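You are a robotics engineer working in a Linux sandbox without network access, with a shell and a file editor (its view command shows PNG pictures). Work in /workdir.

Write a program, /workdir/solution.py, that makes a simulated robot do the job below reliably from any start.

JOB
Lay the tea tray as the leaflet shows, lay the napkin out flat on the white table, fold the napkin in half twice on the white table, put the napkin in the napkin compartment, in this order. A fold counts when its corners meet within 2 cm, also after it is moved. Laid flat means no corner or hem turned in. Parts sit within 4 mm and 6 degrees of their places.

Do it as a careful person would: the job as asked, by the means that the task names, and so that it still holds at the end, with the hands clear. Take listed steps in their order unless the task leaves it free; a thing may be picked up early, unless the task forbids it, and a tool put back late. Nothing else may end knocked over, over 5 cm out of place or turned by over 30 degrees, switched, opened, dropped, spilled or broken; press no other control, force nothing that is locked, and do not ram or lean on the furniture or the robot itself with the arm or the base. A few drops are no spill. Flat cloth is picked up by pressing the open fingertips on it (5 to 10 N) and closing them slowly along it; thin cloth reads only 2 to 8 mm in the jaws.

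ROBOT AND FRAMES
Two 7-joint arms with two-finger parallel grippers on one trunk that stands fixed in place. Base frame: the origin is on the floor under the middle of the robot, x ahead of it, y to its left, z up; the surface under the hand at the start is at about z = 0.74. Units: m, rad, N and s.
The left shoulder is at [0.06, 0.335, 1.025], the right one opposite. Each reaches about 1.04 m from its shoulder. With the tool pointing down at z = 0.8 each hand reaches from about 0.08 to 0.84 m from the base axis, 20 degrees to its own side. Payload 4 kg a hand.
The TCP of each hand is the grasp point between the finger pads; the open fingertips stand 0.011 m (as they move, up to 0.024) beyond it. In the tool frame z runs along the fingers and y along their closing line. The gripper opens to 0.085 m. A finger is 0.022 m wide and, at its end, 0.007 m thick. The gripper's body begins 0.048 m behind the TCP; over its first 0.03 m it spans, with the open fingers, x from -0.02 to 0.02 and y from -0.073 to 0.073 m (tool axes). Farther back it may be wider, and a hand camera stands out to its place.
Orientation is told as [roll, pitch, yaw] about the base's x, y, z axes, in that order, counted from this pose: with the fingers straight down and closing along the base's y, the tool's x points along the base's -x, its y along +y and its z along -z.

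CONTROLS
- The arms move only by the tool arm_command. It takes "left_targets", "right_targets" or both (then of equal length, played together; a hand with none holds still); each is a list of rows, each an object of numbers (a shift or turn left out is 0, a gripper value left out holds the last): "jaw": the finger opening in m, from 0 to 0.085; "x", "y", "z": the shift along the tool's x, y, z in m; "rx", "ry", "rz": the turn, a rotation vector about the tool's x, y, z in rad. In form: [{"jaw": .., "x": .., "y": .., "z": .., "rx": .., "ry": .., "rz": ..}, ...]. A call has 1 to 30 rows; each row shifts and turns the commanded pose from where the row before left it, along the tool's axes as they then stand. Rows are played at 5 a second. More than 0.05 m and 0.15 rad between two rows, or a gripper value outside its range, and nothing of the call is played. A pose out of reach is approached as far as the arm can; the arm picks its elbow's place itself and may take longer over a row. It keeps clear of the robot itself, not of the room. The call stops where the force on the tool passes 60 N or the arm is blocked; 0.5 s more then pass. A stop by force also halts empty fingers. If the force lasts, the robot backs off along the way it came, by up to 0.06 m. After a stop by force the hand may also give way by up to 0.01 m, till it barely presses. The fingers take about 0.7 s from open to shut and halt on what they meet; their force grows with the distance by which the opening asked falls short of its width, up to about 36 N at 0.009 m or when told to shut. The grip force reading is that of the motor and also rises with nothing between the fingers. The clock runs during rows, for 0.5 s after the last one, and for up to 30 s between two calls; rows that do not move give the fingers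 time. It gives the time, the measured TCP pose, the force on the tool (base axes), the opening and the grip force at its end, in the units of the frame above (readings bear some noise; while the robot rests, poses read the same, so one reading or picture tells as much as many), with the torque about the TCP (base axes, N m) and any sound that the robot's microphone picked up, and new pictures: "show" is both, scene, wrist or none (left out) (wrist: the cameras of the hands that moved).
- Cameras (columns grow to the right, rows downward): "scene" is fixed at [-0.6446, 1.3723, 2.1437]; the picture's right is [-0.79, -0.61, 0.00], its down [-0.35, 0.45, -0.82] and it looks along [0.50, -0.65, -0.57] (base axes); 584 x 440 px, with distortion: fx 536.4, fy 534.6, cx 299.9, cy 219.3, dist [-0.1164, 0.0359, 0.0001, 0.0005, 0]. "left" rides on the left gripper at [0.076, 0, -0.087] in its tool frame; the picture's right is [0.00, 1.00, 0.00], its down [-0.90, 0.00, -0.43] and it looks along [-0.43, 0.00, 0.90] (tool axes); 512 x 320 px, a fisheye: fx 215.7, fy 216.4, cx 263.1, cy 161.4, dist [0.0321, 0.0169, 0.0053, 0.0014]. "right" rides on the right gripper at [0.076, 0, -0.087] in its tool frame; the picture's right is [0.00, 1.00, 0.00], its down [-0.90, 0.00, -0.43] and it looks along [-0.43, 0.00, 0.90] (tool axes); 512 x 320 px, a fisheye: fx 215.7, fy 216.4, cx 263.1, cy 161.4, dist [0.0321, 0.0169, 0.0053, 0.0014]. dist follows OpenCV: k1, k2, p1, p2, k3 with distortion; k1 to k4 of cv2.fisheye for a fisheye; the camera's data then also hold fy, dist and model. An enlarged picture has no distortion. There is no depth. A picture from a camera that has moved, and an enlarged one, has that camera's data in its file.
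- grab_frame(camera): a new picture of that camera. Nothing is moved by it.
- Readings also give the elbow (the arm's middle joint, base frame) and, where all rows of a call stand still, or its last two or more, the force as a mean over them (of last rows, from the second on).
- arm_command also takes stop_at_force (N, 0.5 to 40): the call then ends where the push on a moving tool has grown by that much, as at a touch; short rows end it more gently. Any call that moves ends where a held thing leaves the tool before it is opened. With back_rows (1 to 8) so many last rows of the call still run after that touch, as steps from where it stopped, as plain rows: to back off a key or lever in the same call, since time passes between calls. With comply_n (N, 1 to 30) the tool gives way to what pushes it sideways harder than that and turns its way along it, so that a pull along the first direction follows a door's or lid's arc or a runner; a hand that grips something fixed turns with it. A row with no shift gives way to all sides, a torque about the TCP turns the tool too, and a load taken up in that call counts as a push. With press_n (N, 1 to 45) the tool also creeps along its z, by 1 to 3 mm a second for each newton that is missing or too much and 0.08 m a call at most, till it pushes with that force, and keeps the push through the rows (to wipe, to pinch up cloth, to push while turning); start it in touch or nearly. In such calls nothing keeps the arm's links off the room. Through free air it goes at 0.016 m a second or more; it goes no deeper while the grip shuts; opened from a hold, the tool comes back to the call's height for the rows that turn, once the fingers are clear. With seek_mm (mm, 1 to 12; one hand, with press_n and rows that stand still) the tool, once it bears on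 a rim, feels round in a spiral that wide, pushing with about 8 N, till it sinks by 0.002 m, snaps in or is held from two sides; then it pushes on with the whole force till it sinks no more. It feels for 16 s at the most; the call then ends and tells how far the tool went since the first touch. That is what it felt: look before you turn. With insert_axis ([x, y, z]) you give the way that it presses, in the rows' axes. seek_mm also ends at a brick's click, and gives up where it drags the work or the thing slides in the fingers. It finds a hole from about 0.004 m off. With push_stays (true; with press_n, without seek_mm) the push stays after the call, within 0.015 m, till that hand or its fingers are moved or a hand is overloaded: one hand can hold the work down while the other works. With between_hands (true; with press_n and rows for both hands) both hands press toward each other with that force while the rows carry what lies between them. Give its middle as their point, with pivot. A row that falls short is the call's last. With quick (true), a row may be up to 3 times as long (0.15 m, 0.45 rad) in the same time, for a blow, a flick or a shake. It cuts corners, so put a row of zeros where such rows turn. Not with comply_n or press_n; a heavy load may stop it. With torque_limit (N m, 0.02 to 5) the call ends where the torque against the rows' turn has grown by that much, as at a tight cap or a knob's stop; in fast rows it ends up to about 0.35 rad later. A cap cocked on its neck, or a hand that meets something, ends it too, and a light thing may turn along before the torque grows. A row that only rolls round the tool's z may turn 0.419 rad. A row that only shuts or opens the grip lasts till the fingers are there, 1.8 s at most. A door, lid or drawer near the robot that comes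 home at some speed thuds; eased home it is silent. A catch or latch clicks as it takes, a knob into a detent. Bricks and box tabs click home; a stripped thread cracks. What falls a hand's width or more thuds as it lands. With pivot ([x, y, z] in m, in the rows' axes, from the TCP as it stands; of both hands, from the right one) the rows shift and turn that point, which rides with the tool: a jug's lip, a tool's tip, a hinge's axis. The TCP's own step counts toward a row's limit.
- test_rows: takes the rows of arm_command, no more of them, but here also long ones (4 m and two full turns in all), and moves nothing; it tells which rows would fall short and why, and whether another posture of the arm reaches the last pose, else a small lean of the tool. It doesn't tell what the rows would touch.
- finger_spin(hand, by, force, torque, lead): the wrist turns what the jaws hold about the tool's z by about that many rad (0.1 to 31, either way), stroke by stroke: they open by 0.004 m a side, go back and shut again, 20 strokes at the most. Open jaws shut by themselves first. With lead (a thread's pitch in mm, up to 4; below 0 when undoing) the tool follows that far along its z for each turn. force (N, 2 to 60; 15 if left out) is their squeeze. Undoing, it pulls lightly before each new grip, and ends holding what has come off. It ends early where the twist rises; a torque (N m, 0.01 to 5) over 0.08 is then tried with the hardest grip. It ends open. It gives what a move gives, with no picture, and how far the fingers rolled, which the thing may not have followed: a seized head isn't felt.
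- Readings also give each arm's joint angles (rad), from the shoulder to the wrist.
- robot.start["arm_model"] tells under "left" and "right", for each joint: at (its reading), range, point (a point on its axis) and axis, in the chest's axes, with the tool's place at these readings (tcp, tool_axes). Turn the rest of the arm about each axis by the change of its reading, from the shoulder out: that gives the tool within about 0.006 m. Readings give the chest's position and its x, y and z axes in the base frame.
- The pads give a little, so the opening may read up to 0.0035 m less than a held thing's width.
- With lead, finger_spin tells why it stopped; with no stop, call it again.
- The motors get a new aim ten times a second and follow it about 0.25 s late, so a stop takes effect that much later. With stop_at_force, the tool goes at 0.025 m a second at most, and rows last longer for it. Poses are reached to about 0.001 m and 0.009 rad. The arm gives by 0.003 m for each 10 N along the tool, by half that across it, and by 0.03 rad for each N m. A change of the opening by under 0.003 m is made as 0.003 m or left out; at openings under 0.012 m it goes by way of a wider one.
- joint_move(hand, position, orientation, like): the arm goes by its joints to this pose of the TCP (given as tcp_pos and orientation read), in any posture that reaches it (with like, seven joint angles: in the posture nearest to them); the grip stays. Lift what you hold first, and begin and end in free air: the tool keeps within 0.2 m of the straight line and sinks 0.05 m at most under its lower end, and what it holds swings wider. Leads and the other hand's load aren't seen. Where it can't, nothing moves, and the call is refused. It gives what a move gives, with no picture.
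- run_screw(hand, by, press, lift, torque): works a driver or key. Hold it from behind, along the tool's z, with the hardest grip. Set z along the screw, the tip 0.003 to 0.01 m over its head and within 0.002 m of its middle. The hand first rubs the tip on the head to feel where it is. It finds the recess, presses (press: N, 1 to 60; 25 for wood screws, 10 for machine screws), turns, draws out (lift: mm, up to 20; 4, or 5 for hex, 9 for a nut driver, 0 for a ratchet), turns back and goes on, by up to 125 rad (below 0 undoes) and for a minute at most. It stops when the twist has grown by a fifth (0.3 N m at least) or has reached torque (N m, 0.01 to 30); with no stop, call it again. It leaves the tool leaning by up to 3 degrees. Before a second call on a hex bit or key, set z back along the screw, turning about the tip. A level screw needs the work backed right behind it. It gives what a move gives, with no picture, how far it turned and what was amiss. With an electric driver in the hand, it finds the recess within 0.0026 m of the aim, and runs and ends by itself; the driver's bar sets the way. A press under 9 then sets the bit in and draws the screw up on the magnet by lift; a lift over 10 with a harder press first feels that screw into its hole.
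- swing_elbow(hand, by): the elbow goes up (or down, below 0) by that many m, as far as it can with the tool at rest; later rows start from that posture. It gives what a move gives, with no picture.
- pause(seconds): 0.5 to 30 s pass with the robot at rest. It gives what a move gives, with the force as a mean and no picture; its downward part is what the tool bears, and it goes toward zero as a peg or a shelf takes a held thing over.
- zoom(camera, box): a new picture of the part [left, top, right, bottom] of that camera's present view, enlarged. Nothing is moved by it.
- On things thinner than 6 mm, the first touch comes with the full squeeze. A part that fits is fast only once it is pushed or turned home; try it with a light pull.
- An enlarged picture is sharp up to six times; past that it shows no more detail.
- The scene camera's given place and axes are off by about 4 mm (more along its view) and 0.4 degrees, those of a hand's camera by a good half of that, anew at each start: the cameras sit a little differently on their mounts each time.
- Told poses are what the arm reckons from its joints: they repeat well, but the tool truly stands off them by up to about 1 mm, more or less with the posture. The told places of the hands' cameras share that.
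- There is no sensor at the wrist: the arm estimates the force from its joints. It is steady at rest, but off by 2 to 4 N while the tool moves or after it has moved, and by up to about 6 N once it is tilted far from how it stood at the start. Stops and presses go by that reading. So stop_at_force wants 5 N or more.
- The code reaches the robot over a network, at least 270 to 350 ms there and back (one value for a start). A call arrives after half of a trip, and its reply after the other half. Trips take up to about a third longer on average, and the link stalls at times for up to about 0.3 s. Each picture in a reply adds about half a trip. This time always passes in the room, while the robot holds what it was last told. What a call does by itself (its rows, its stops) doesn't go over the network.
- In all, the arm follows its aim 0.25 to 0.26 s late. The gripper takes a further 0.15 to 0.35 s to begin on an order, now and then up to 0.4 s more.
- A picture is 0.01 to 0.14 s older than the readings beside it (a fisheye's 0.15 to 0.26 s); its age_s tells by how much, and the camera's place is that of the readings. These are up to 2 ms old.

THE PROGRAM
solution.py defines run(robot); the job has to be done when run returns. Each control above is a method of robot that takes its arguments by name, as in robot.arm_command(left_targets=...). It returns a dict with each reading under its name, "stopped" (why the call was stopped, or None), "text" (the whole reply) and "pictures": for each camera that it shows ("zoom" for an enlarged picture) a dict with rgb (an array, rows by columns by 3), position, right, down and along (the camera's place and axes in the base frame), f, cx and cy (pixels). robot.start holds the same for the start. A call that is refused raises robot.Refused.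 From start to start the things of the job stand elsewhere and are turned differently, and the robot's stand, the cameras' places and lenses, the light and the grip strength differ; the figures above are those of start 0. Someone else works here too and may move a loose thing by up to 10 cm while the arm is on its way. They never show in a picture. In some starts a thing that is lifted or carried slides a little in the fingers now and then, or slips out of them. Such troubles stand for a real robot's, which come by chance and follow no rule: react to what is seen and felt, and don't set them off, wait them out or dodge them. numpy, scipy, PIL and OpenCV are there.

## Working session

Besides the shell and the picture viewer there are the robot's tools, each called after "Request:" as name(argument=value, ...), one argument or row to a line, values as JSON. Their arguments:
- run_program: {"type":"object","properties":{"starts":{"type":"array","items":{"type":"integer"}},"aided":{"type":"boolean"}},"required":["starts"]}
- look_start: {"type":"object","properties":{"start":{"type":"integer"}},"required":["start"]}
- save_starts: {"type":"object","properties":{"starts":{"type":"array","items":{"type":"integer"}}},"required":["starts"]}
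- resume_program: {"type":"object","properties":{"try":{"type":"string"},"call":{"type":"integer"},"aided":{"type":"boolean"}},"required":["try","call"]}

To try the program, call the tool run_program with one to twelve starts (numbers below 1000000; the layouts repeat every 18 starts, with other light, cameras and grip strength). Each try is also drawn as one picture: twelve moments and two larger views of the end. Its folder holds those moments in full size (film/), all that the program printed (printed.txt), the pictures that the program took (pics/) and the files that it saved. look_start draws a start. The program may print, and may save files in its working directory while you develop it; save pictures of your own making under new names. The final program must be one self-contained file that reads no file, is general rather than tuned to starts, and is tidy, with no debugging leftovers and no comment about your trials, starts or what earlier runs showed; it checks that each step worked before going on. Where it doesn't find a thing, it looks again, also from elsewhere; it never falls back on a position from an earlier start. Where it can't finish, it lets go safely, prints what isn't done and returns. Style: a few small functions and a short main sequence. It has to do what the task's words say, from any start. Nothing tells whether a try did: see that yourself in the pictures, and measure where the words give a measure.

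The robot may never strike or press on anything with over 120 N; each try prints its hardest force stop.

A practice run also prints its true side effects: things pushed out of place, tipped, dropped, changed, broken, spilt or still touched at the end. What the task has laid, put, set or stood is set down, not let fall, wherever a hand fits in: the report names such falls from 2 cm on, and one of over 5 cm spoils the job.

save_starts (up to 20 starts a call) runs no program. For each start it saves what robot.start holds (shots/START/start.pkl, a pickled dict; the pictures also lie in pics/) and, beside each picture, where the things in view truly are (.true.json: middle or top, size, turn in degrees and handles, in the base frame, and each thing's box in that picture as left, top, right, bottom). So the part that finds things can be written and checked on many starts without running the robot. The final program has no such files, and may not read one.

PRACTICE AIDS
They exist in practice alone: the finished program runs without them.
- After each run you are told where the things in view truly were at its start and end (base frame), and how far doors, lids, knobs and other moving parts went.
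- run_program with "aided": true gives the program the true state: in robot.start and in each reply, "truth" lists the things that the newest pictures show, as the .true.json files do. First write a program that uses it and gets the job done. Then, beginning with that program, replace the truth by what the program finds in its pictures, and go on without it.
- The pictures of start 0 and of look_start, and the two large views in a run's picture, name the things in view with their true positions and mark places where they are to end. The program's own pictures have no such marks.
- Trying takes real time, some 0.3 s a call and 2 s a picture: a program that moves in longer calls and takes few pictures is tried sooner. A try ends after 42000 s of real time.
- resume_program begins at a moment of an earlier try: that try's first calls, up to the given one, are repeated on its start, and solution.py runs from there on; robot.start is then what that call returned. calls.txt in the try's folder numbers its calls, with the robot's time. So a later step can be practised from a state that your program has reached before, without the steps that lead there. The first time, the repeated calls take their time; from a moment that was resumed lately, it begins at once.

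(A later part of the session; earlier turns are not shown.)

View /workdir/tmp/a.png

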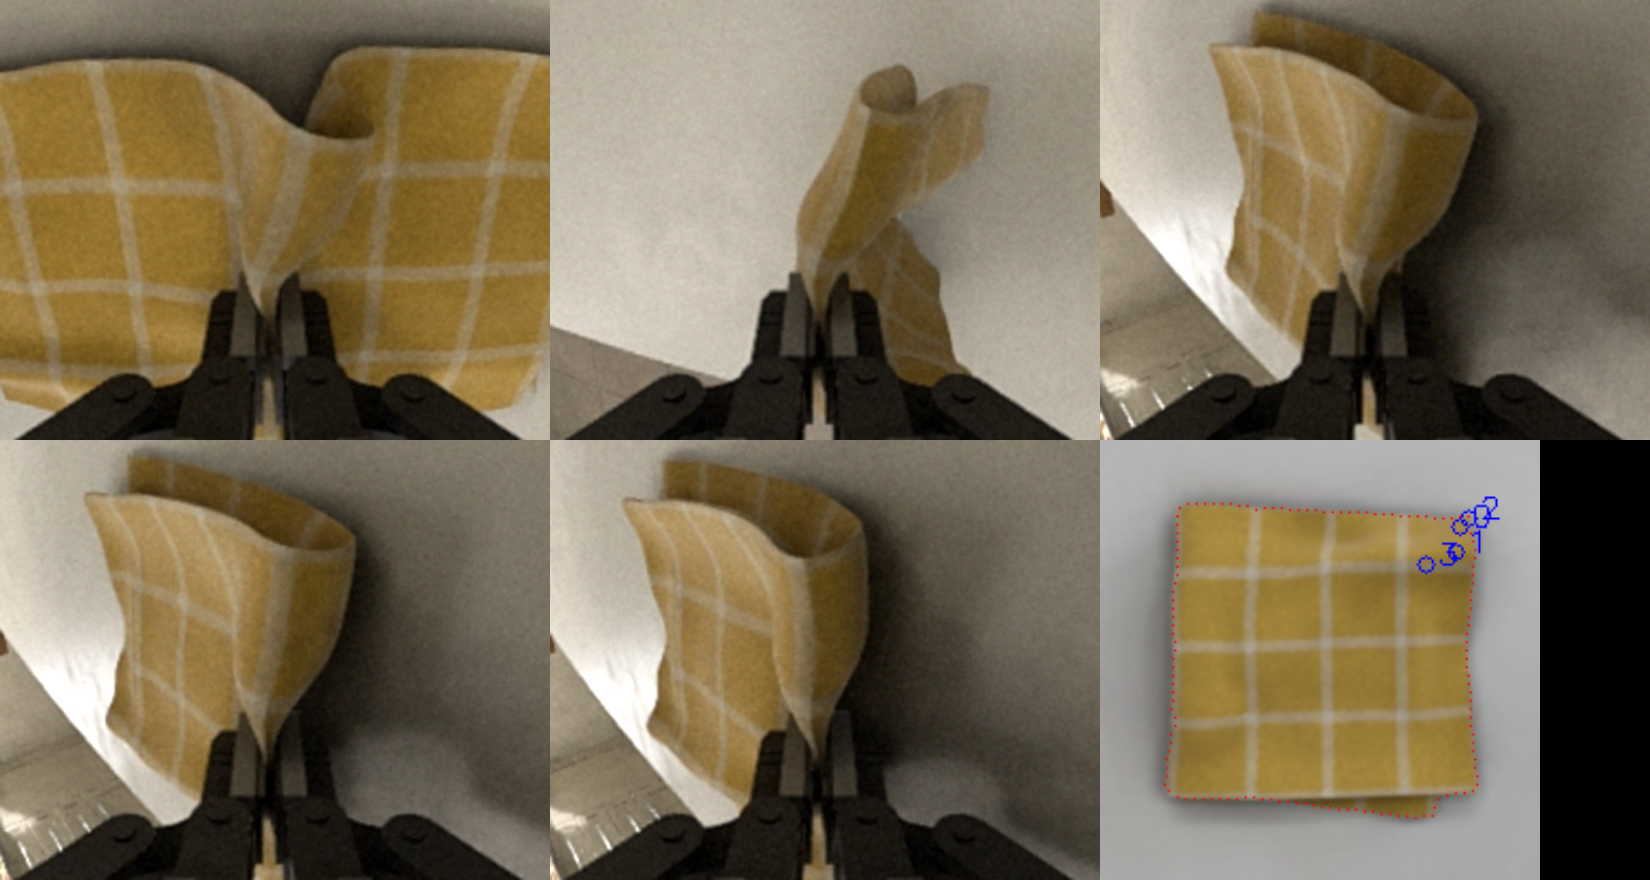

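```bash
cd /workdir && ls && wc -l src/*.py && cat src/core.py
```

```text
__pycache__
lg.sh
lib.py
meas.py
mk.sh
mock.py
mont.py
pics
runs
shots
show.sh
solution.py
src
src_ctx4
start0
tmp
tools_mont.py
   178 src/base.py
    76 src/base0.py
   385 src/cloth.py
   329 src/core.py
   131 src/dev.py
    29 src/e1.py
    18 src/e10.py
    17 src/e11.py
    17 src/e12.py
    13 src/e13.py
     9 src/e14.py
    20 src/e15.py
    13 src/e16.py
    20 src/e17.py
    29 src/e2.py
    24 src/e3.py
    28 src/e4.py
    38 src/e5.py
    27 src/e6.py
    18 src/e7.py
    19 src/e8.py
    13 src/e9.py
    12 src/f1.py
    26 src/f2.py
    30 src/f3.py
    66 src/hooks.py
    17 src/m1.py
    40 src/m2.py
    25 src/m3.py
    23 src/s1.py
    24 src/t1.py
   291 src/tray.py
     7 src/ys.py
  2012 total
from collections import namedtuple
from itertools import permutations

import cv2
import numpy as np
from scipy.optimize import least_squares
from scipy.spatial.transform import Rotation

HANDS = ("left", "right")
SIDE = {"left": 1, "right": -1}
SHOULDER = {h: np.array([0.06, 0.335 * SIDE[h], 1.025]) for h in HANDS}
WRIST = 0.31                  # from the TCP to the wrist centre
NEAR, REACH = 0.27, 0.715     # from the shoulder to the wrist centre
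TIPS = 0.024                  # from the TCP to the shut fingertips
CAMERA = np.array([0.076, 0, -0.087])
DOWN = np.diag([-1.0, 1.0, -1.0])
TABLE_Z = 0.74
X, Y = np.eye(2)

# Balls (x, y, z, radius in tool axes) that stand for the hand, its camera and the wrist.
HAND_BALLS = np.array([
    [0, 0.02, -0.005, 0.02], [0, -0.02, -0.005, 0.02], [0, 0.04, -0.06, 0.027], [0, -0.04, -0.06, 0.027],
    [0, 0, -0.11, 0.045], [0, 0, -0.18, 0.048], [0, 0, -0.25, 0.05], [0, 0, -0.31, 0.065],
    [0.076, 0, -0.095, 0.028], [0.06, 0.025, -0.17, 0.03], [0.06, -0.025, -0.17, 0.03], [-0.05, 0, -0.11, 0.025]])

# tilt is a level vector: the way the fingers lean, as long as the angle.
Pose = namedtuple("Pose", "p yaw tilt jaw", defaults=(np.zeros(2), None))


class Setback(Exception):
    """A step did not work; the caller looks again and starts it anew."""


class OutOfReach(Setback):
    """No hand pose was found for a step; nothing has moved."""


# ---------------------------------------------------------------- geometry

def norm(v):
    return np.linalg.norm(v, axis=-1)


def unit(v):
    return np.asarray(v, float) / (norm(v) + 1e-12)


def heading(v):
    return float(np.arctan2(v[1], v[0]))


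def toward(angle):
    return np.array([np.cos(angle), np.sin(angle)])


def wrap(a, middle=0.0, period=2 * np.pi):
    return (a - middle + period / 2) % period - period / 2 + middle


def at(xy, z):
    return np.array([xy[0], xy[1], z])


def shifted(pose, xy=(0, 0), dz=0.0):
    return pose._replace(p=pose.p + at(xy, dz))


def raised(pose, dz):
    return shifted(pose, dz=dz)


def axes(pose):
    lean = Rotation.from_rotvec([pose.tilt[1], -pose.tilt[0], 0.0])
    return (lean * Rotation.from_euler("z", pose.yaw)).as_matrix() @ DOWN


def posed(p, R, yaw):
    """The pose with these axes, its yaw counted near a given one."""
    pose = Pose(p, 0.0, unit(R[:2, 2]) * np.arctan2(norm(R[:2, 2]), -R[2, 2]))
    return pose._replace(yaw=wrap(-heading((axes(pose).T @ R)[:, 0]), yaw))


def leaned(pose, lean):
    """The pose turned about its shut fingertips, so that the fingers lean that much more."""
    R = Rotation.from_rotvec([lean[1], -lean[0], 0.0]).as_matrix() @ axes(pose)
    return posed(pose.p + TIPS * (axes(pose) - R)[:, 2], R, pose.yaw)._replace(jaw=pose.jaw)


def arm_span(hand, pose):
    """From the shoulder to the wrist centre."""
    return pose.p - WRIST * axes(pose)[:, 2] - SHOULDER[hand]


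def mid_yaw(hand, pose):
    """The yaw at which the wrist is in the middle of its range."""
    return heading(arm_span(hand, pose)) + np.pi * SIDE[hand]


def in_reach(hand, pose):
    """The pose, leaned as far as the arm needs to get there."""
    out = unit((pose.p - SHOULDER[hand])[:2])
    while norm(pose.tilt) < 1.3:
        span = norm(arm_span(hand, pose))
        if NEAR <= span <= REACH:
            break
        pose = pose._replace(tilt=pose.tilt + 0.004 * np.sign(span - NEAR) * out)
    return pose


def blend(a, b, s):
    return Pose(*(u + s * (v - u) for u, v in zip(a[:3], b[:3])), b.jaw)


def fingertips_on(xy, z, yaw, pitch, jaw=0.0):
    """The pose that has the lowest edge of the fingertips at a height, the fingers pitched about their closing line."""
    pose = Pose(np.zeros(3), yaw, pitch * toward(yaw))
    return pose._replace(p=at(xy, z + 0.011 * abs(np.sin(pitch))) - (TIPS - 1.5 * jaw ** 2) * axes(pose)[:, 2])


def row_between(a, b):
    R = axes(a)
    step = (*(R.T @ (b.p - a.p)), *Rotation.from_matrix(R.T @ axes(b)).as_rotvec())
    row = dict(zip(("x", "y", "z", "rx", "ry", "rz"), map(float, step)))
    return row if b.jaw is None else {**row, "jaw": float(b.jaw)}


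def hand_balls(pose):
    return pose.p + HAND_BALLS[:, :3] @ axes(pose).T


def hand_gap(a, b):
    return (norm(hand_balls(a)[:, None] - hand_balls(b)) - HAND_BALLS[:, 3] - HAND_BALLS[:, 3, None]).min()


# ---------------------------------------------------------------- pictures

def project(pic, points):
    """The pixels at which a hand camera's picture shows these points."""
    rays = (points - pic["position"]) @ np.array([pic["right"], pic["down"], pic["along"]]).T
    if pic.get("model") == "fisheye":
        r = norm(rays[..., :2]) + 1e-12
        t = np.arctan2(r, rays[..., 2])
        scale = t * (1 + sum(k * t ** (2 * i + 2) for i, k in enumerate(pic["dist"]))) / r
    else:
        scale = 1 / np.maximum(rays[..., 2], 1e-6)
    return rays[..., :2] * scale[..., None] * [pic["f"], pic.get("fy", pic["f"])] + [pic["cx"], pic["cy"]]


def remounted(pic, mount):
    """The picture, its camera shifted by mount[:3] and turned by mount[3:] in its own axes."""
    R = np.array([pic["right"], pic["down"], pic["along"]]).T
    turned = R @ Rotation.from_rotvec(mount[3:]).as_matrix()
    return {**pic, "position": pic["position"] + R @ mount[:3], **dict(zip(("right", "down", "along"), turned.T))}


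class Plan:
    """A picture redrawn as a map of a level plane: rows run along x, columns along y."""

    def __init__(self, pic, centre, half, z, res=0.001):
        steps = np.arange(-round(half / res), round(half / res) + 1) * res
        self.res = res
        self.xy = np.stack(np.meshgrid(centre[0] + steps, centre[1] + steps, indexing="ij"), -1)
        pixels = project(pic, np.dstack([self.xy, np.full(self.xy.shape[:2], z)]))
        self.rgb = cv2.remap(pic["rgb"], pixels.astype(np.float32), None, cv2.INTER_LINEAR).astype(np.float32)

    def colours(self):
        """The map's colours as parts of the white table's."""
        rgb = cv2.GaussianBlur(self.rgb, (0, 0), 0.7)
        grey = rgb[(rgb.min(2) > 0.72 * rgb.max(2)) & (rgb.sum(2) > 150)]
        return rgb / (np.median(grey, 0) if len(grey) else 255.0)


class Shape:
    """The outline of the largest patch that a mask marks in a map."""

    def __init__(self, plan, mask, name):
        mask = cv2.morphologyEx(mask.astype(np.uint8), cv2.MORPH_OPEN, np.ones((3, 3), np.uint8))
        mask = cv2.morphologyEx(mask, cv2.MORPH_CLOSE, cv2.getStructuringElement(cv2.MORPH_ELLIPSE, (13, 13)))
        contour = max(cv2.findContours(mask, cv2.RETR_EXTERNAL, cv2.CHAIN_APPROX_NONE)[0], key=cv2.contourArea, default=None)
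        if contour is None or cv2.contourArea(contour) * plan.res ** 2 < 0.002:
            raise Setback(f"the {name} is not in view")
        self.inside = plan.xy[cv2.drawContours(0 * mask, [contour], -1, 1, -1) > 0]
        self.outline = plan.xy[contour[:, 0, 1], contour[:, 0, 0]]
        self.centre = self.inside.mean(0)
        self.cell = plan.res ** 2
        self.area = len(self.inside) * self.cell

    def corners(self):
        """Where the lines along the four sides meet, in order round the shape."""
        corners = cv2.boxPoints(cv2.minAreaRect(self.outline.astype(np.float32))).astype(float)
        for _ in range(2):
            lines = []
            for a, b in zip(corners, np.roll(corners, -1, 0)):
                way = unit(b - a)
                across = np.array([-way[1], way[0]])
                s, t = (self.outline - a) @ way, (self.outline - a) @ across
                on_side = (abs(t) < 0.03) & (s > 0.02) & (s < norm(b - a) - 0.02)
                slope, shift = np.polyfit(s[on_side], t[on_side], 1) if on_side.sum() > 20 else (0, 0)
                lines.append((across - slope * way, (across - slope * way) @ a + shift))
            corners = np.array([np.linalg.solve([m[0], n[0]], [m[1], n[1]]) for m, n in zip(lines[-1:] + lines, lines)])
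        return corners

    def misfit(self, width, length):
        """How far the outline is from a rectangle of this size: at its corners, along its sides and in its size."""
        corners = self.corners()
        sides = norm(corners - np.roll(corners, 1, 0))
        quad = corners.astype(np.float32)
        return (max(norm(self.outline - c).min() for c in corners),
                max(abs(cv2.pointPolygonTest(quad, tuple(p), True)) for p in self.outline[::5]),
                abs(np.sort(sides) - [width, width, length, length]).max())

    def middle_line(self, way):
        """The middles of the two opposite sides that lie most nearly along way from each other, the leading one first."""
        corners = self.corners()
        middles = (corners + np.roll(corners, 1, 0)) / 2
        k = np.argmax([unit(m - corners.mean(0)) @ way for m in middles])
        return middles[k], middles[k - 2]


# ---------------------------------------------------------------- the robot

class Rig:
    """Moves the hands through poses and takes their pictures."""

    def __init__(self, robot):
        self.robot = robot
        self.last = robot.start
        self.mount = {h: np.zeros(6) for h in HANDS}

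    def pose(self, hand):
        R = Rotation.from_euler("xyz", self.last[hand + "_orientation"]).as_matrix() @ DOWN
        pose = posed(np.array(self.last[hand + "_tcp_pos"], float), R, 0.0)
        return pose._replace(yaw=wrap(pose.yaw, mid_yaw(hand, pose) - SIDE[hand] * self.last[hand + "_joint angles"][6]))

    def width(self, hand):
        return self.last[hand + "_gripper_width"]

    def settle(self):
        """Bring both arms into one posture: elbows up, wrists in the middle of their range."""
        for hand in ("right", "left"):
            s = SIDE[hand]
            self.last = self.robot.joint_move(hand=hand, position=[0.41, 0.30 * s, 1.10], orientation=[0.0, 0.0, s * np.pi / 2],
                                              like=[0.1, 0.1, 0.0, 1.5, 0.0, 1.5, 1.5])

    def rows(self, ways, step):
        """Rows that take the hands through their ways of poses, in step with each other."""
        now = {h: self.pose(h) for h in ways}
        rows = {h: [] for h in ways}
        for goals in zip(*ways.values()):
            goals = {h: in_reach(h, g) for h, g in zip(ways, goals)}
            count = int(max(norm(g.p - now[h].p) / step for h, g in goals.items())) + 1
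            while True:
                stops = {h: [now[h]] + [in_reach(h, blend(now[h], g, (k + 1) / count)) for k in range(count)] for h, g in goals.items()}
                new = {h: [row_between(a, b) for a, b in zip(s, s[1:])] for h, s in stops.items()}
                turn = max(max(norm([r["rx"], r["ry"], r["rz"]]) for n in new.values() for r in n),
                           max(abs(g.yaw - now[h].yaw) / count for h, g in goals.items()))
                if turn < 0.145 or count > 90:
                    break
                count = max(count + 1, int(count * turn / 0.145))
            for h in ways:
                rows[h] += new[h]
            now = goals
        return rows

    def play(self, rows, **options):
        """Play rows; tells why they were stopped, if they were."""
        for i in range(0, max(map(len, rows.values())), 30):
            self.last = self.robot.arm_command(**{h + "_targets": r[i:i + 30] for h, r in rows.items()}, **options)
            if self.last["stopped"]:
                break
        return self.last["stopped"]

    def attempt(self, ways, step=0.047, **options):
        return self.play(self.rows(ways, step), **options)

    def move(self, ways, step=0.047):
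        """Go all the way, or raise a Setback."""
        stopped = self.attempt(ways, step)
        if stopped:
            raise Setback(stopped)
        for hand, way in ways.items():
            if norm(self.pose(hand).p - way[-1].p) > 0.02:
                raise Setback(f"the {hand} hand did not get to its place")

    def go(self, hand, *way, step=0.047):
        self.move({hand: way}, step)

    def look(self, hand, centre, half):
        """An enlarged picture of what lies within half of a point."""
        pose = self.pose(hand)
        R = axes(pose)
        lens = dict(position=pose.p + R @ CAMERA, right=R[:, 1], down=R @ [-0.902, 0, -0.431], along=R @ [-0.431, 0, 0.902],
                    f=215.7, cx=263.1, cy=161.4, model="fisheye", dist=[0.0321, 0.0169, 0.0053, 0.0014])
        pixels = project(lens, centre + half * np.array([at(toward(a), 0) for a in np.arange(16) * np.pi / 8]))
        box = np.clip([*pixels.min(0), *pixels.max(0)], 0, [512, 320, 512, 320])
        self.reply = self.robot.zoom(camera=hand, box=[int(b) for b in box])
        return remounted(self.reply["pictures"]["zoom"], self.mount[hand])

    def calibrate(self, hand, centre, half, shape):
        """Work out how the camera sits on the hand from three views of a thing with four corners; tells these, the near right one first."""
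        pictures, seen = [], []
        for quarters, height in ((3, 0.34), (2, 0.42), (1, 0.34)):
            self.go(hand, viewpoint(hand, centre, height, SIDE[hand] * quarters * np.pi / 2))
            self.mount[hand] = np.zeros(6)
            pictures.append(self.look(hand, centre, half))
            corners = shape(Plan(pictures[-1], centre, half, centre[2])).corners()
            seen.append(corners[np.argsort([wrap(heading(c - centre[:2])) for c in corners])])

        def pixels(pic, corners):
            return project(pic, np.c_[corners.reshape(4, 2), np.full(4, centre[2])]).ravel()

        def errors(v):
            return np.concatenate([150 * v[:6]] + [pixels(remounted(p, v[:6]), v[6:]) - pixels(p, c) for p, c in zip(pictures, seen)])

        best = least_squares(errors, np.r_[np.zeros(6), seen[1].ravel()], loss="soft_l1").x
        self.mount[hand] = best[:6]
        return best[6:].reshape(4, 2)


def viewpoint(hand, xy, height, yaw=None):
    """The pose that holds the camera over a point, with the open fingers as far out of the way as the arm's reach allows."""
    out = unit(xy[:2] - SHOULDER[hand][:2])
    yaw = heading(out) + np.pi * SIDE[hand] if yaw is None else yaw
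    for lean in np.arange(0, 1.0, 0.02):
        pose = Pose(np.zeros(3), yaw, lean * out - 0.17 * toward(yaw), 0.085)
        pose = pose._replace(p=at(xy, TABLE_Z + height) - axes(pose) @ CAMERA)
        if norm(arm_span(hand, pose)) < REACH:
            break
    return pose
```

```bash
cd /workdir && cat src/cloth.py
```

```text
# ---------------------------------------------------------------- seeing the napkin

NAPKIN = 0.274                # the length of a hem
STRIPE = 0.0048               # the width of the check's white stripes
ONE_LAYER, TWO_LAYERS = 0.0011, 0.0026   # the least that the jaws read on such a pleat

STILL = {"z": 1e-4}
TRIES = 8

Tip = namedtuple("Tip", "xy inward angle")
Hem = namedtuple("Hem", "left right inward")
# A place to touch: the heading of the closing line, the turn or the slide that is to follow, and how far the closing line may be off.
Spot = namedtuple("Spot", "xy closing turn slide leeway", defaults=(0.0, np.zeros(2), 0.3))


class Cloth(Shape):
    """The napkin's outline in a map of the table."""

    def __init__(self, plan):
        r, g, b = plan.colours().transpose(2, 0, 1)
        super().__init__(plan, (b < 0.83 * r) & (g - b > 0.58 * (r - b)) & (g - b < 0.9 * (r - b)) & (r > 0.25), "napkin")
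        self.plan, self.whiteness = plan, b / (r + 1e-6)

    def middle_row(self, way, inset):
        """Two points on the thread that halves the napkin, just inside its edges and the one along way first.
        That thread runs beside the middle stripe, on the side of the longer half."""
        ends = self.middle_line(way)
        along = unit(ends[0] - ends[1])
        across = np.array([-along[1], along[0]])
        offsets, stripes, halves = np.linspace(-0.016, 0.016, 65), [], []
        for xy in (ends[0] - inset * along, ends[1] + inset * along):
            patch = xy + offsets[:, None, None] * across + offsets[16:-16, None] / 2 * along * 2.5
            cells = np.round((patch - self.plan.xy[0, 0]) / self.plan.res).astype(int).clip(0, len(self.whiteness) - 1)
            profile = np.convolve(np.median(self.whiteness[cells[..., 0], cells[..., 1]], 1), np.hanning(15), "same")
            stripes.append(xy + offsets[np.argmax(profile)] * across)
            reach = (self.inside[abs((self.inside - xy) @ along) < 0.005] - stripes[-1]) @ across
            halves.append([reach.max(), -reach.min()])
        halves = np.max(halves, 0)
        shift = np.clip(halves.max() - NAPKIN / 2, -STRIPE / 2, STRIPE / 2) * np.sign(halves[0] - halves[1])
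        return [xy + shift * across for xy in stripes]

    def tip_at(self, xy, radius=0.03):
        near = self.inside[norm(self.inside - xy) < radius]
        return Tip(xy, unit(near.mean(0) - xy), 2 * len(near) * self.cell / radius ** 2)

    def tips(self):
        """The outline's outer bends, the sharpest first."""
        hull = cv2.convexHull(self.outline.astype(np.float32))[:, 0].astype(float)
        tips = []
        for tip in sorted(map(self.tip_at, hull), key=lambda t: t.angle):
            if all(norm(tip.xy - t.xy) > 0.04 for t in tips):
                tips.append(tip)
        return tips

    def tip_far_from(self, xy):
        return self.tip_at(self.outline[np.argmax(norm(self.outline - xy))])

    def is_flat(self):
        return all(np.less(self.misfit(NAPKIN, NAPKIN), [0.007, 0.009, 0.013]))

    def dog_ear(self):
        """If all that is amiss is a short corner: where it belongs, the way inward from there, and how short it is."""
        corners = self.corners()
        gaps = [norm(self.outline - c).min() for c in corners]
        if 0.007 <= max(gaps) < 0.045 and self.misfit(NAPKIN, NAPKIN)[2] < 0.016 and self.area > 0.88 * NAPKIN ** 2:
            corner = corners[np.argmax(gaps)]
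            return corner, unit(corners.mean(0) - corner), max(gaps)

    def hems(self):
        """Pairs of corners that show a whole hem between them, each with a cost: a flap falls open when it hangs far below the hem."""
        tips = [t for t in self.tips() if 0.7 < t.angle < 2.1][:6]
        hems = []
        for a, b in permutations(tips, 2):
            along = unit(a.xy - b.xy)
            inward = np.array([along[1], -along[0]])
            inward *= np.sign((self.centre - a.xy) @ inward)
            beyond = -((self.outline - a.xy) @ inward).min()
            if abs(norm(a.xy - b.xy) - NAPKIN) < 0.03 and beyond < 0.02 and along[1] > -0.4:
                share = min(self.area / NAPKIN ** 2, 0.95)
                missing = (0.5 - share * ((self.centre - a.xy) @ inward) / NAPKIN) / (1 - share)
                hems.append((abs(a.angle - 1.57) + abs(b.angle - 1.57) + 0.2 * abs(heading(along) - np.pi / 2) - 2 * np.clip(missing, 0, 1), Hem(a.xy, b.xy, inward)))
        return hems


# ---------------------------------------------------------------- handling the napkin

def tip_spot(tip, inward=None, deeper=0.0):
    """Where to pinch a tip so that both fingers press on it; it is to be turned until it points inward."""
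    inset = np.clip(0.026 / np.tan(min(tip.angle, 2.5) / 2), 0.026, 0.04) + deeper
    turn = 0.0 if inward is None else wrap(heading(inward) - heading(tip.inward))
    return Spot(tip.xy + inset * tip.inward, heading(tip.inward) + np.pi / 2, turn)


class Napkin:
    """Spreads, folds and stows the napkin, on the free table between the tray and the table's left end."""

    def __init__(self, rig, tray):
        self.rig, self.tray = rig, tray
        self.front, self.back = tray[0] - 0.17, min(tray[0] + 0.15, 0.7)
        self.right = tray[1] + 0.18
        self.middle = np.array([self.back - NAPKIN / 2, self.right + NAPKIN / 2])
        self.lane = np.clip(0.46, self.front + 0.09, self.back - 0.12)
        self.last_hem = None

    def parked(self, hand):
        return Pose(np.array([0.42, 0.58 if hand == "left" else self.tray[1] - 0.08, 1.0]), SIDE[hand] * np.pi, jaw=0.085)

    def see(self, hand, xy, half, z=TABLE_Z + 0.002):
        self.rig.go(hand, viewpoint(hand, xy, min(0.46, 0.1 + 1.4 * half), SIDE[hand] * np.pi))
        return Cloth(Plan(self.rig.look(hand, at(xy, z), half), xy, half, z))

    def find(self):
        """Find the whole napkin, with both hands empty."""
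        xy = self.middle + 0.05 * Y
        self.rig.move({"left": [viewpoint("left", xy, 0.46, np.pi)], "right": [self.parked("right")]})
        return Cloth(Plan(self.rig.look("left", at(xy, TABLE_Z), 0.3), xy, 0.33, TABLE_Z + 0.002))

    def room(self, pose):
        """How far a hand keeps from the leaflet behind and from the things on the tray."""
        balls, radii = hand_balls(pose), HAND_BALLS[:, 3]
        leaflet = 0.82 * (self.tray[0] + 0.18 - balls[:, 0]) + 0.57 * (balls[:, 2] - TABLE_Z)
        low, high = at(self.tray + [0.07, -0.1], 0), at(self.tray + [0.135, 0.1], TABLE_Z + 0.105)
        return (np.minimum(leaflet, norm(balls - np.clip(balls, low, high))) - radii).min()

    def grips(self, hand, spot, z):
        """The best poses in which a hand can touch a spot, each with a cost."""
        grips = []
        for off in np.linspace(-1, 1, 5):
            for yaw in wrap(spot.closing + np.pi / 2, 0, np.pi) + off * spot.leeway + np.pi * np.arange(-2, 3):
                for pitch in np.radians(np.arange(-40, 41, 4)):
                    pose = fingertips_on(spot.xy, z, yaw, pitch)
                    twist = abs(yaw - mid_yaw(hand, pose)), abs(yaw + spot.turn - mid_yaw(hand, pose))
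                    if twist[0] < 2.8 and all(NEAR < norm(arm_span(hand, p)) < REACH and self.room(p) > 0.005 for p in (pose, shifted(pose, spot.slide))):
                        grips.append((0.5 * abs(pitch) + pitch ** 2 + abs(off) + 0.03 * twist[0] + 3 * max(0, twist[1] - 2.5), pose))
        if not grips:
            raise OutOfReach(f"the napkin is out of the {hand} hand's reach")
        return sorted(grips, key=lambda g: g[0])[:50]

    def choose_grips(self, spots, z, holder=None):
        options = {h: self.grips(h, s, z) for h, s in spots.items()}
        if holder:
            options[holder] = [(0, self.rig.pose(holder))]
        if len(options) == 1:
            return {h: min(grips, key=lambda g: g[0])[1] for h, grips in options.items()}
        pairs = [(a[0] + b[0] + 40 * max(0, 0.02 - hand_gap(a[1], b[1])), a[1], b[1]) for a in options["left"] for b in options["right"]]
        best = dict(zip(HANDS, min(pairs, key=lambda p: p[0])[1:]))
        return {h: best[h] for h in spots}

    def pinch(self, spots, jaw=0.036, press=7, holder=None, z=TABLE_Z + 0.001):
        """Press the open fingertips on the spots and shut them slowly; tells the poses in which the hands are to carry."""
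        rig = self.rig
        grips = self.choose_grips(spots, z, holder)
        places = {**{h: rig.pose(h) for h in HANDS if h == holder}, **grips}
        span = places["left"].p - places["right"].p if len(places) == 2 else np.zeros(3)
        rows, ways = {}, {}
        for hand, grip in grips.items():
            R = axes(grip)
            touch = grip._replace(p=grip.p + R[:, 2] * 1.3 * jaw ** 2, jaw=jaw)
            aside = SIDE[hand] * unit(span)[:2]
            ways[hand] = [shifted(touch, 0.05 * aside, 0.13), raised(touch, 0.05), raised(touch, 0.012), raised(touch, 0.001)]
            give = -R[:2, 1] @ aside * jaw / 16
            rows[hand] = [STILL] * 6 + [{**STILL, "jaw": float(j), "y": float(give)} for j in np.linspace(jaw, 0, 9)[1:]] + [STILL] * 2
        rig.move(ways)
        rig.play(rows, press_n=press)
        rig.attempt({h: [raised(rig.pose(h), 0.03)] for h in grips})
        return {h: Pose(rig.pose(h).p, wrap(spots[h].closing + np.pi / 2, grips[h].yaw, np.pi) + spots[h].turn) for h in grips}

    def touch(self, spots, z, jaw=0.0):
        """Bring the fingertips to just over the spots."""
        grips = {h: raised(g, -1.5 * jaw ** 2)._replace(jaw=jaw) for h, g in self.choose_grips(spots, z).items()}
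        self.rig.move({h: [raised(g, 0.08), raised(g, 0.015), g] for h, g in grips.items()})
        return grips

    def lift_off(self, hands):
        self.rig.attempt({h: [raised(self.rig.pose(h), 0.08)] for h in hands})

    def turn_out(self, corner, inward, gap):
        """While one hand pins the napkin, brush a turned-in corner outward and crimp its crease the other way."""
        rig = self.rig
        hand, other = HANDS if inward[1] < 0 else HANDS[::-1]
        slide = -(gap + 0.035) * inward
        start = corner + gap * inward - slide
        grip = self.touch({hand: Spot(start, heading(inward), slide=slide), other: Spot(start + 0.13 * inward, 0.0, leeway=1.5)}, TABLE_Z + 0.0042, 0.024)[hand]
        rig.play({other: [STILL] * 5}, press_n=10, push_stays=True)
        rig.attempt({hand: [grip, shifted(grip, slide)]}, step=0.008)
        give = float(axes(grip)[:2, 1] @ inward) * -0.0015
        rig.play({hand: [STILL] * 5 + [{"jaw": jaw, "y": give} for jaw in (0.021, 0.018, 0.015, 0.012)] + [STILL] * 3}, press_n=7)
        self.lift_off(HANDS)

    def check_hold(self, hands, least=ONE_LAYER):
        for hand in hands:
            if self.rig.width(hand) < least:
                raise Setback(f"the {hand} hand has no hold of the napkin")

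    def span(self):
        return norm(self.rig.pose("left").p - self.rig.pose("right").p)

    def stretch(self, span):
        """Part the hands up to this span, or till the cloth is taut."""
        left, right = (self.rig.pose(h) for h in HANDS)
        away = unit(left.p - right.p)[:2]
        if span > self.span() + 0.005:
            if self.rig.attempt({"left": [shifted(left, away * (span - self.span()))]}, step=0.01, stop_at_force=5):
                self.check_hold(HANDS)
                self.rig.go("left", shifted(self.rig.pose("left"), -0.012 * away))

    def drape(self, ends, way, length, span=None, lean=0.0):
        """Hang the cloth from the hands and draw it onto the table, so that it trails taut behind their end poses.
        Fingers that lean back along it at the end leave its layers equally long."""
        rig = self.rig
        slope = [(length + 0.08, length + 0.005, 0), (length + 0.012, length - 0.02, 0), (0.052, 0.02, 0.8), (0, 0, 1)]
        paths = {h: [leaned(end._replace(p=at(end.p[:2] - back * way, TABLE_Z + TIPS + 0.012 + 0.01 * lean + up)), -part * lean * way) for back, up, part in slope]
                 for h, end in ends.items()}
        rig.move({h: [raised(rig.pose(h), 0.4 * length if len(ends) == 2 else length), paths[h][0]] for h in ends})
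        self.check_hold(ends)
        if span:
            before = self.span()
            self.stretch(span)
            paths["left"] = [shifted(pose, (self.span() - before) * Y) for pose in paths["left"]]
        rig.move({h: path[1:] for h, path in paths.items()}, step=0.03)

    def let_go(self, hands, way=(0, 0), jaw=0.03):
        """Open the fingers, the lower one staying where it is, and draw them off the cloth."""
        ways = {}
        for hand in hands:
            pose = self.rig.pose(hand)._replace(jaw=jaw)
            R = axes(pose)
            pose = pose._replace(p=pose.p + R[:, 1] * R[2, 1] * jaw / 2)
            clear = pose._replace(p=pose.p - 0.035 * R[:, 2] + at(0.008 * np.array(way), 0))
            ways[hand] = [pose, shifted(pose, 0.002 * np.array(way)), clear, raised(clear, 0.05)]
        self.rig.move(ways)

    def side_by_side(self, carry, x, y_right):
        """End poses for both hands in a line along y, as far apart as they are now."""
        ys = {"right": y_right, "left": y_right + self.span() - 0.002}
        return {h: pose._replace(p=np.array([x, ys[h], 0])) for h, pose in carry.items()}

    def smooth(self, way):
        """Draw the trailing hem back with the fingertips, which flattens the ridge left along the leading one."""
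        spots = {h: Spot(self.rig.pose(h).p[:2] - 0.215 * way - 0.008 * SIDE[h] * Y, 0.0, slide=0.003 * SIDE[h] * Y - 0.035 * way, leeway=1.5) for h in HANDS}
        grips = self.touch(spots, TABLE_Z + 0.003, 0.02)
        self.rig.play({h: [STILL] * 4 + [row_between(g, shifted(g, spots[h].slide / 7))] * 7 for h, g in grips.items()}, press_n=5)
        self.lift_off(HANDS)

    def spread_by_hem(self, carry, way, span):
        x = self.back - 0.005 if way[0] > 0 else max(self.front + 0.01, self.back - NAPKIN - 0.01)
        self.last_hem = -way
        self.drape(self.side_by_side(carry, x, self.right + (NAPKIN - span) / 2), way, NAPKIN - 0.03, span)
        self.let_go(HANDS, way)
        self.smooth(way)

    def take_tip(self, hand, look, inward, holder=None, depths=(0.0, 0.012, 0.024), most=1.0):
        """Pinch the tip that look finds; after a miss, or a hold thicker than most, again and farther in."""
        for deeper in depths:
            carry = self.pinch({hand: tip_spot(look(), inward, deeper)}, holder=holder)
            if ONE_LAYER <= self.rig.width(hand) < most:
                return carry
            self.rig.go(hand, raised(self.rig.pose(hand), -0.02))
            self.let_go([hand])
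        raise Setback(f"the {hand} hand could not take a corner")

    def untangle(self):
        """The tip that trails behind a hand is a corner, and behind a corner trails the opposite one. Laid down by
        these two the napkin is a triangle, whose apex shares a hem with either."""
        rig = self.rig
        end = np.array([self.lane, self.right + 0.4])

        def handiest():
            return min(self.find().tips(), key=lambda t: t.angle + 20 * max(0, self.right - t.xy[1], self.front - t.xy[0], t.xy[0] - self.back))

        def trailing():
            return self.see("right", end - 0.26 * Y, 0.19).tip_far_from(end)

        def apex():
            return self.see("left", base + 0.1 * X, 0.2).tip_far_from(base - X)

        for last in (False, False, True):
            self.drape({"left": self.take_tip("left", handiest, -Y)["left"]._replace(p=at(end, 0))}, Y, 0.35)
            if last or norm(trailing().xy - end) > 0.315:
                break
            self.let_go(["left"], Y)
        carry = {"left": rig.pose("left")._replace(tilt=np.zeros(2)), **self.take_tip("right", trailing, Y, "left")}
        ends = self.side_by_side(carry, max(self.front + 0.02, 0.35), self.right + 0.02)
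        self.drape(ends, -X, 0.175, 0.325)
        self.let_go(["left"], -X)
        base = (ends["left"].p + ends["right"].p)[:2] / 2
        carry = {"right": carry["right"]._replace(yaw=carry["right"].yaw + np.pi / 4)}
        carry.update(self.take_tip("left", apex, -X - Y, "right", (0.012, 0.034, 0.05), TWO_LAYERS))
        self.spread_by_hem(carry, X, 0.22)

    def lay_again(self, hem, turn_over):
        along = unit(hem.left - hem.right)
        across = np.array([along[1], -along[0]])
        spots = {h: Spot(xy - 0.015 * SIDE[h] * along + 0.023 * hem.inward, heading(across), -heading(across)) for h, xy in zip(HANDS, hem)}
        self.last_hem = hem.inward
        carry = self.pinch(spots)
        self.check_hold(HANDS)
        self.spread_by_hem(carry, np.sign(hem.inward @ across) * (X if turn_over else -X), NAPKIN - 0.03)

    def lay_by_best_hem(self, cloth, turn_over):
        """Lay the napkin out anew by the best hem in reach; tells whether there was one."""
        held = np.zeros(2) if self.last_hem is None else self.last_hem
        for _, hem in sorted(cloth.hems(), key=lambda h: h[0] + (h[1].inward @ held > 0.7)):
            try:
                self.lay_again(hem, turn_over)
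                return True
            except OutOfReach:
                continue
        return False

    def fold_once(self, cloth):
        """Pinch up both ends of the middle thread and lay the napkin down doubled behind it."""
        ends = cloth.middle_row(Y, 0.016)
        closing = heading(ends[0] - ends[1]) - np.pi / 2
        carry = self.pinch({h: Spot(xy, closing, -closing, leeway=0) for h, xy in zip(HANDS, ends)}, jaw=0.04)
        self.check_hold(HANDS)
        self.drape(self.side_by_side(carry, np.clip(0.54, self.front + 0.14, self.back - 0.08), self.right + 0.016), X, 0.12)
        self.let_go(HANDS, X)

    def fold_twice(self, strip, lean=0.85, jaw=0.066, press=19, off=0.0, one=False):
        """The same across the doubled napkin; a wide, firm pinch takes both layers."""
        ends = strip.middle_row(X, 0.018)
        along = unit(ends[0] - ends[1])
        spots = {"right": np.mean(ends, 0)} if one else dict(zip(HANDS, ends))
        self.pinch({h: Spot(xy + off * Y, heading(along) + np.pi / 2, leeway=0) for h, xy in spots.items()}, jaw=jaw, press=press)
        self.check_hold(spots)
        shift = (self.right + 0.09 - strip.centre[1]) * Y
        self.drape({h: shifted(self.rig.pose(h), shift - 0.001 * SIDE[h] * along) for h in spots}, -Y, 0.11, lean=lean)
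        self.let_go(spots, -Y)

    def stow(self, square):
        """Take the last crease, which still stands up, and slide the napkin over the tray's rim."""
        rig = self.rig
        crease, hem = square.middle_line(-Y)
        inward = unit(hem - crease)
        spot = Spot(crease + 0.012 * inward, heading(inward), np.pi / 2 - heading(inward))
        grip = self.choose_grips({"right": spot}, TABLE_Z + 0.006)["right"]._replace(jaw=0.055)
        rig.go("right", raised(grip, 0.08), raised(grip, 0.02), grip)
        rig.play({"right": [{"jaw": j} for j in (0.04, 0.025, 0.012, 0.0, 0.0)]})
        self.check_hold(["right"])
        place = self.tray + [-0.06, -0.05]
        stops = [(spot.xy - 0.03 * Y, 0.033), ((place[0], self.tray[1] + 0.11), 0.035), (place + 0.05 * Y, 0.03), (place, 0.014)]
        rig.go("right", *[Pose(at(xy, TABLE_Z + TIPS + up), grip.yaw + spot.turn) for xy, up in stops], step=0.015)
        self.check_hold(["right"])
        self.let_go(["right"], -Y)

    def recover(self):
        """Lay down whatever the hands still hold, well inside the table, and clear them."""
        rig = self.rig
        holding = [h for h in HANDS if ONE_LAYER <= rig.width(h) < 0.015]
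        for hand in HANDS:
            if hand not in holding:
                rig.attempt({hand: [raised(rig.pose(hand), 0.002)._replace(jaw=0.04)]})
                rig.attempt({hand: [raised(rig.pose(hand), max(0, 0.9 - rig.pose(hand).p[2])), self.parked(hand)]})
        if holding:
            poses = {h: rig.pose(h) for h in holding}
            centre = np.mean([p.p for p in poses.values()], 0)
            if centre[2] > TABLE_Z + 0.08:
                shift = self.middle - centre[:2]
                rig.attempt({h: [shifted(p, shift), shifted(p, shift, TABLE_Z + 0.05 - p.p[2])] for h, p in poses.items()})
            rig.attempt({h: [rig.pose(h)._replace(jaw=0.04), raised(rig.pose(h), 0.1)] for h in holding})

    def spread(self):
        """Work on the napkin till it is seen to lie flat."""
        relaid, mended = 0, []
        for _ in range(TRIES):
            try:
                cloth = self.find()
                if cloth.is_flat():
                    return cloth
                ear = cloth.dog_ear()
                if ear and len(mended) < 3 and not any(norm(ear[0] - m[0]) < 0.08 and ear[2] > m[2] - 0.003 for m in mended):
                    mended.append(ear)
                    self.turn_out(*ear)
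                    continue
                relaid, mended = relaid + 1, []
                if relaid > 4 or cloth.area < 0.4 * NAPKIN ** 2 or not self.lay_by_best_hem(cloth, turn_over=bool(ear)):
                    relaid = 0
                    self.untangle()
            except Setback as setback:
                print("Spreading the napkin:", setback)
                self.recover()
        raise Setback("the napkin would not lie flat")
```

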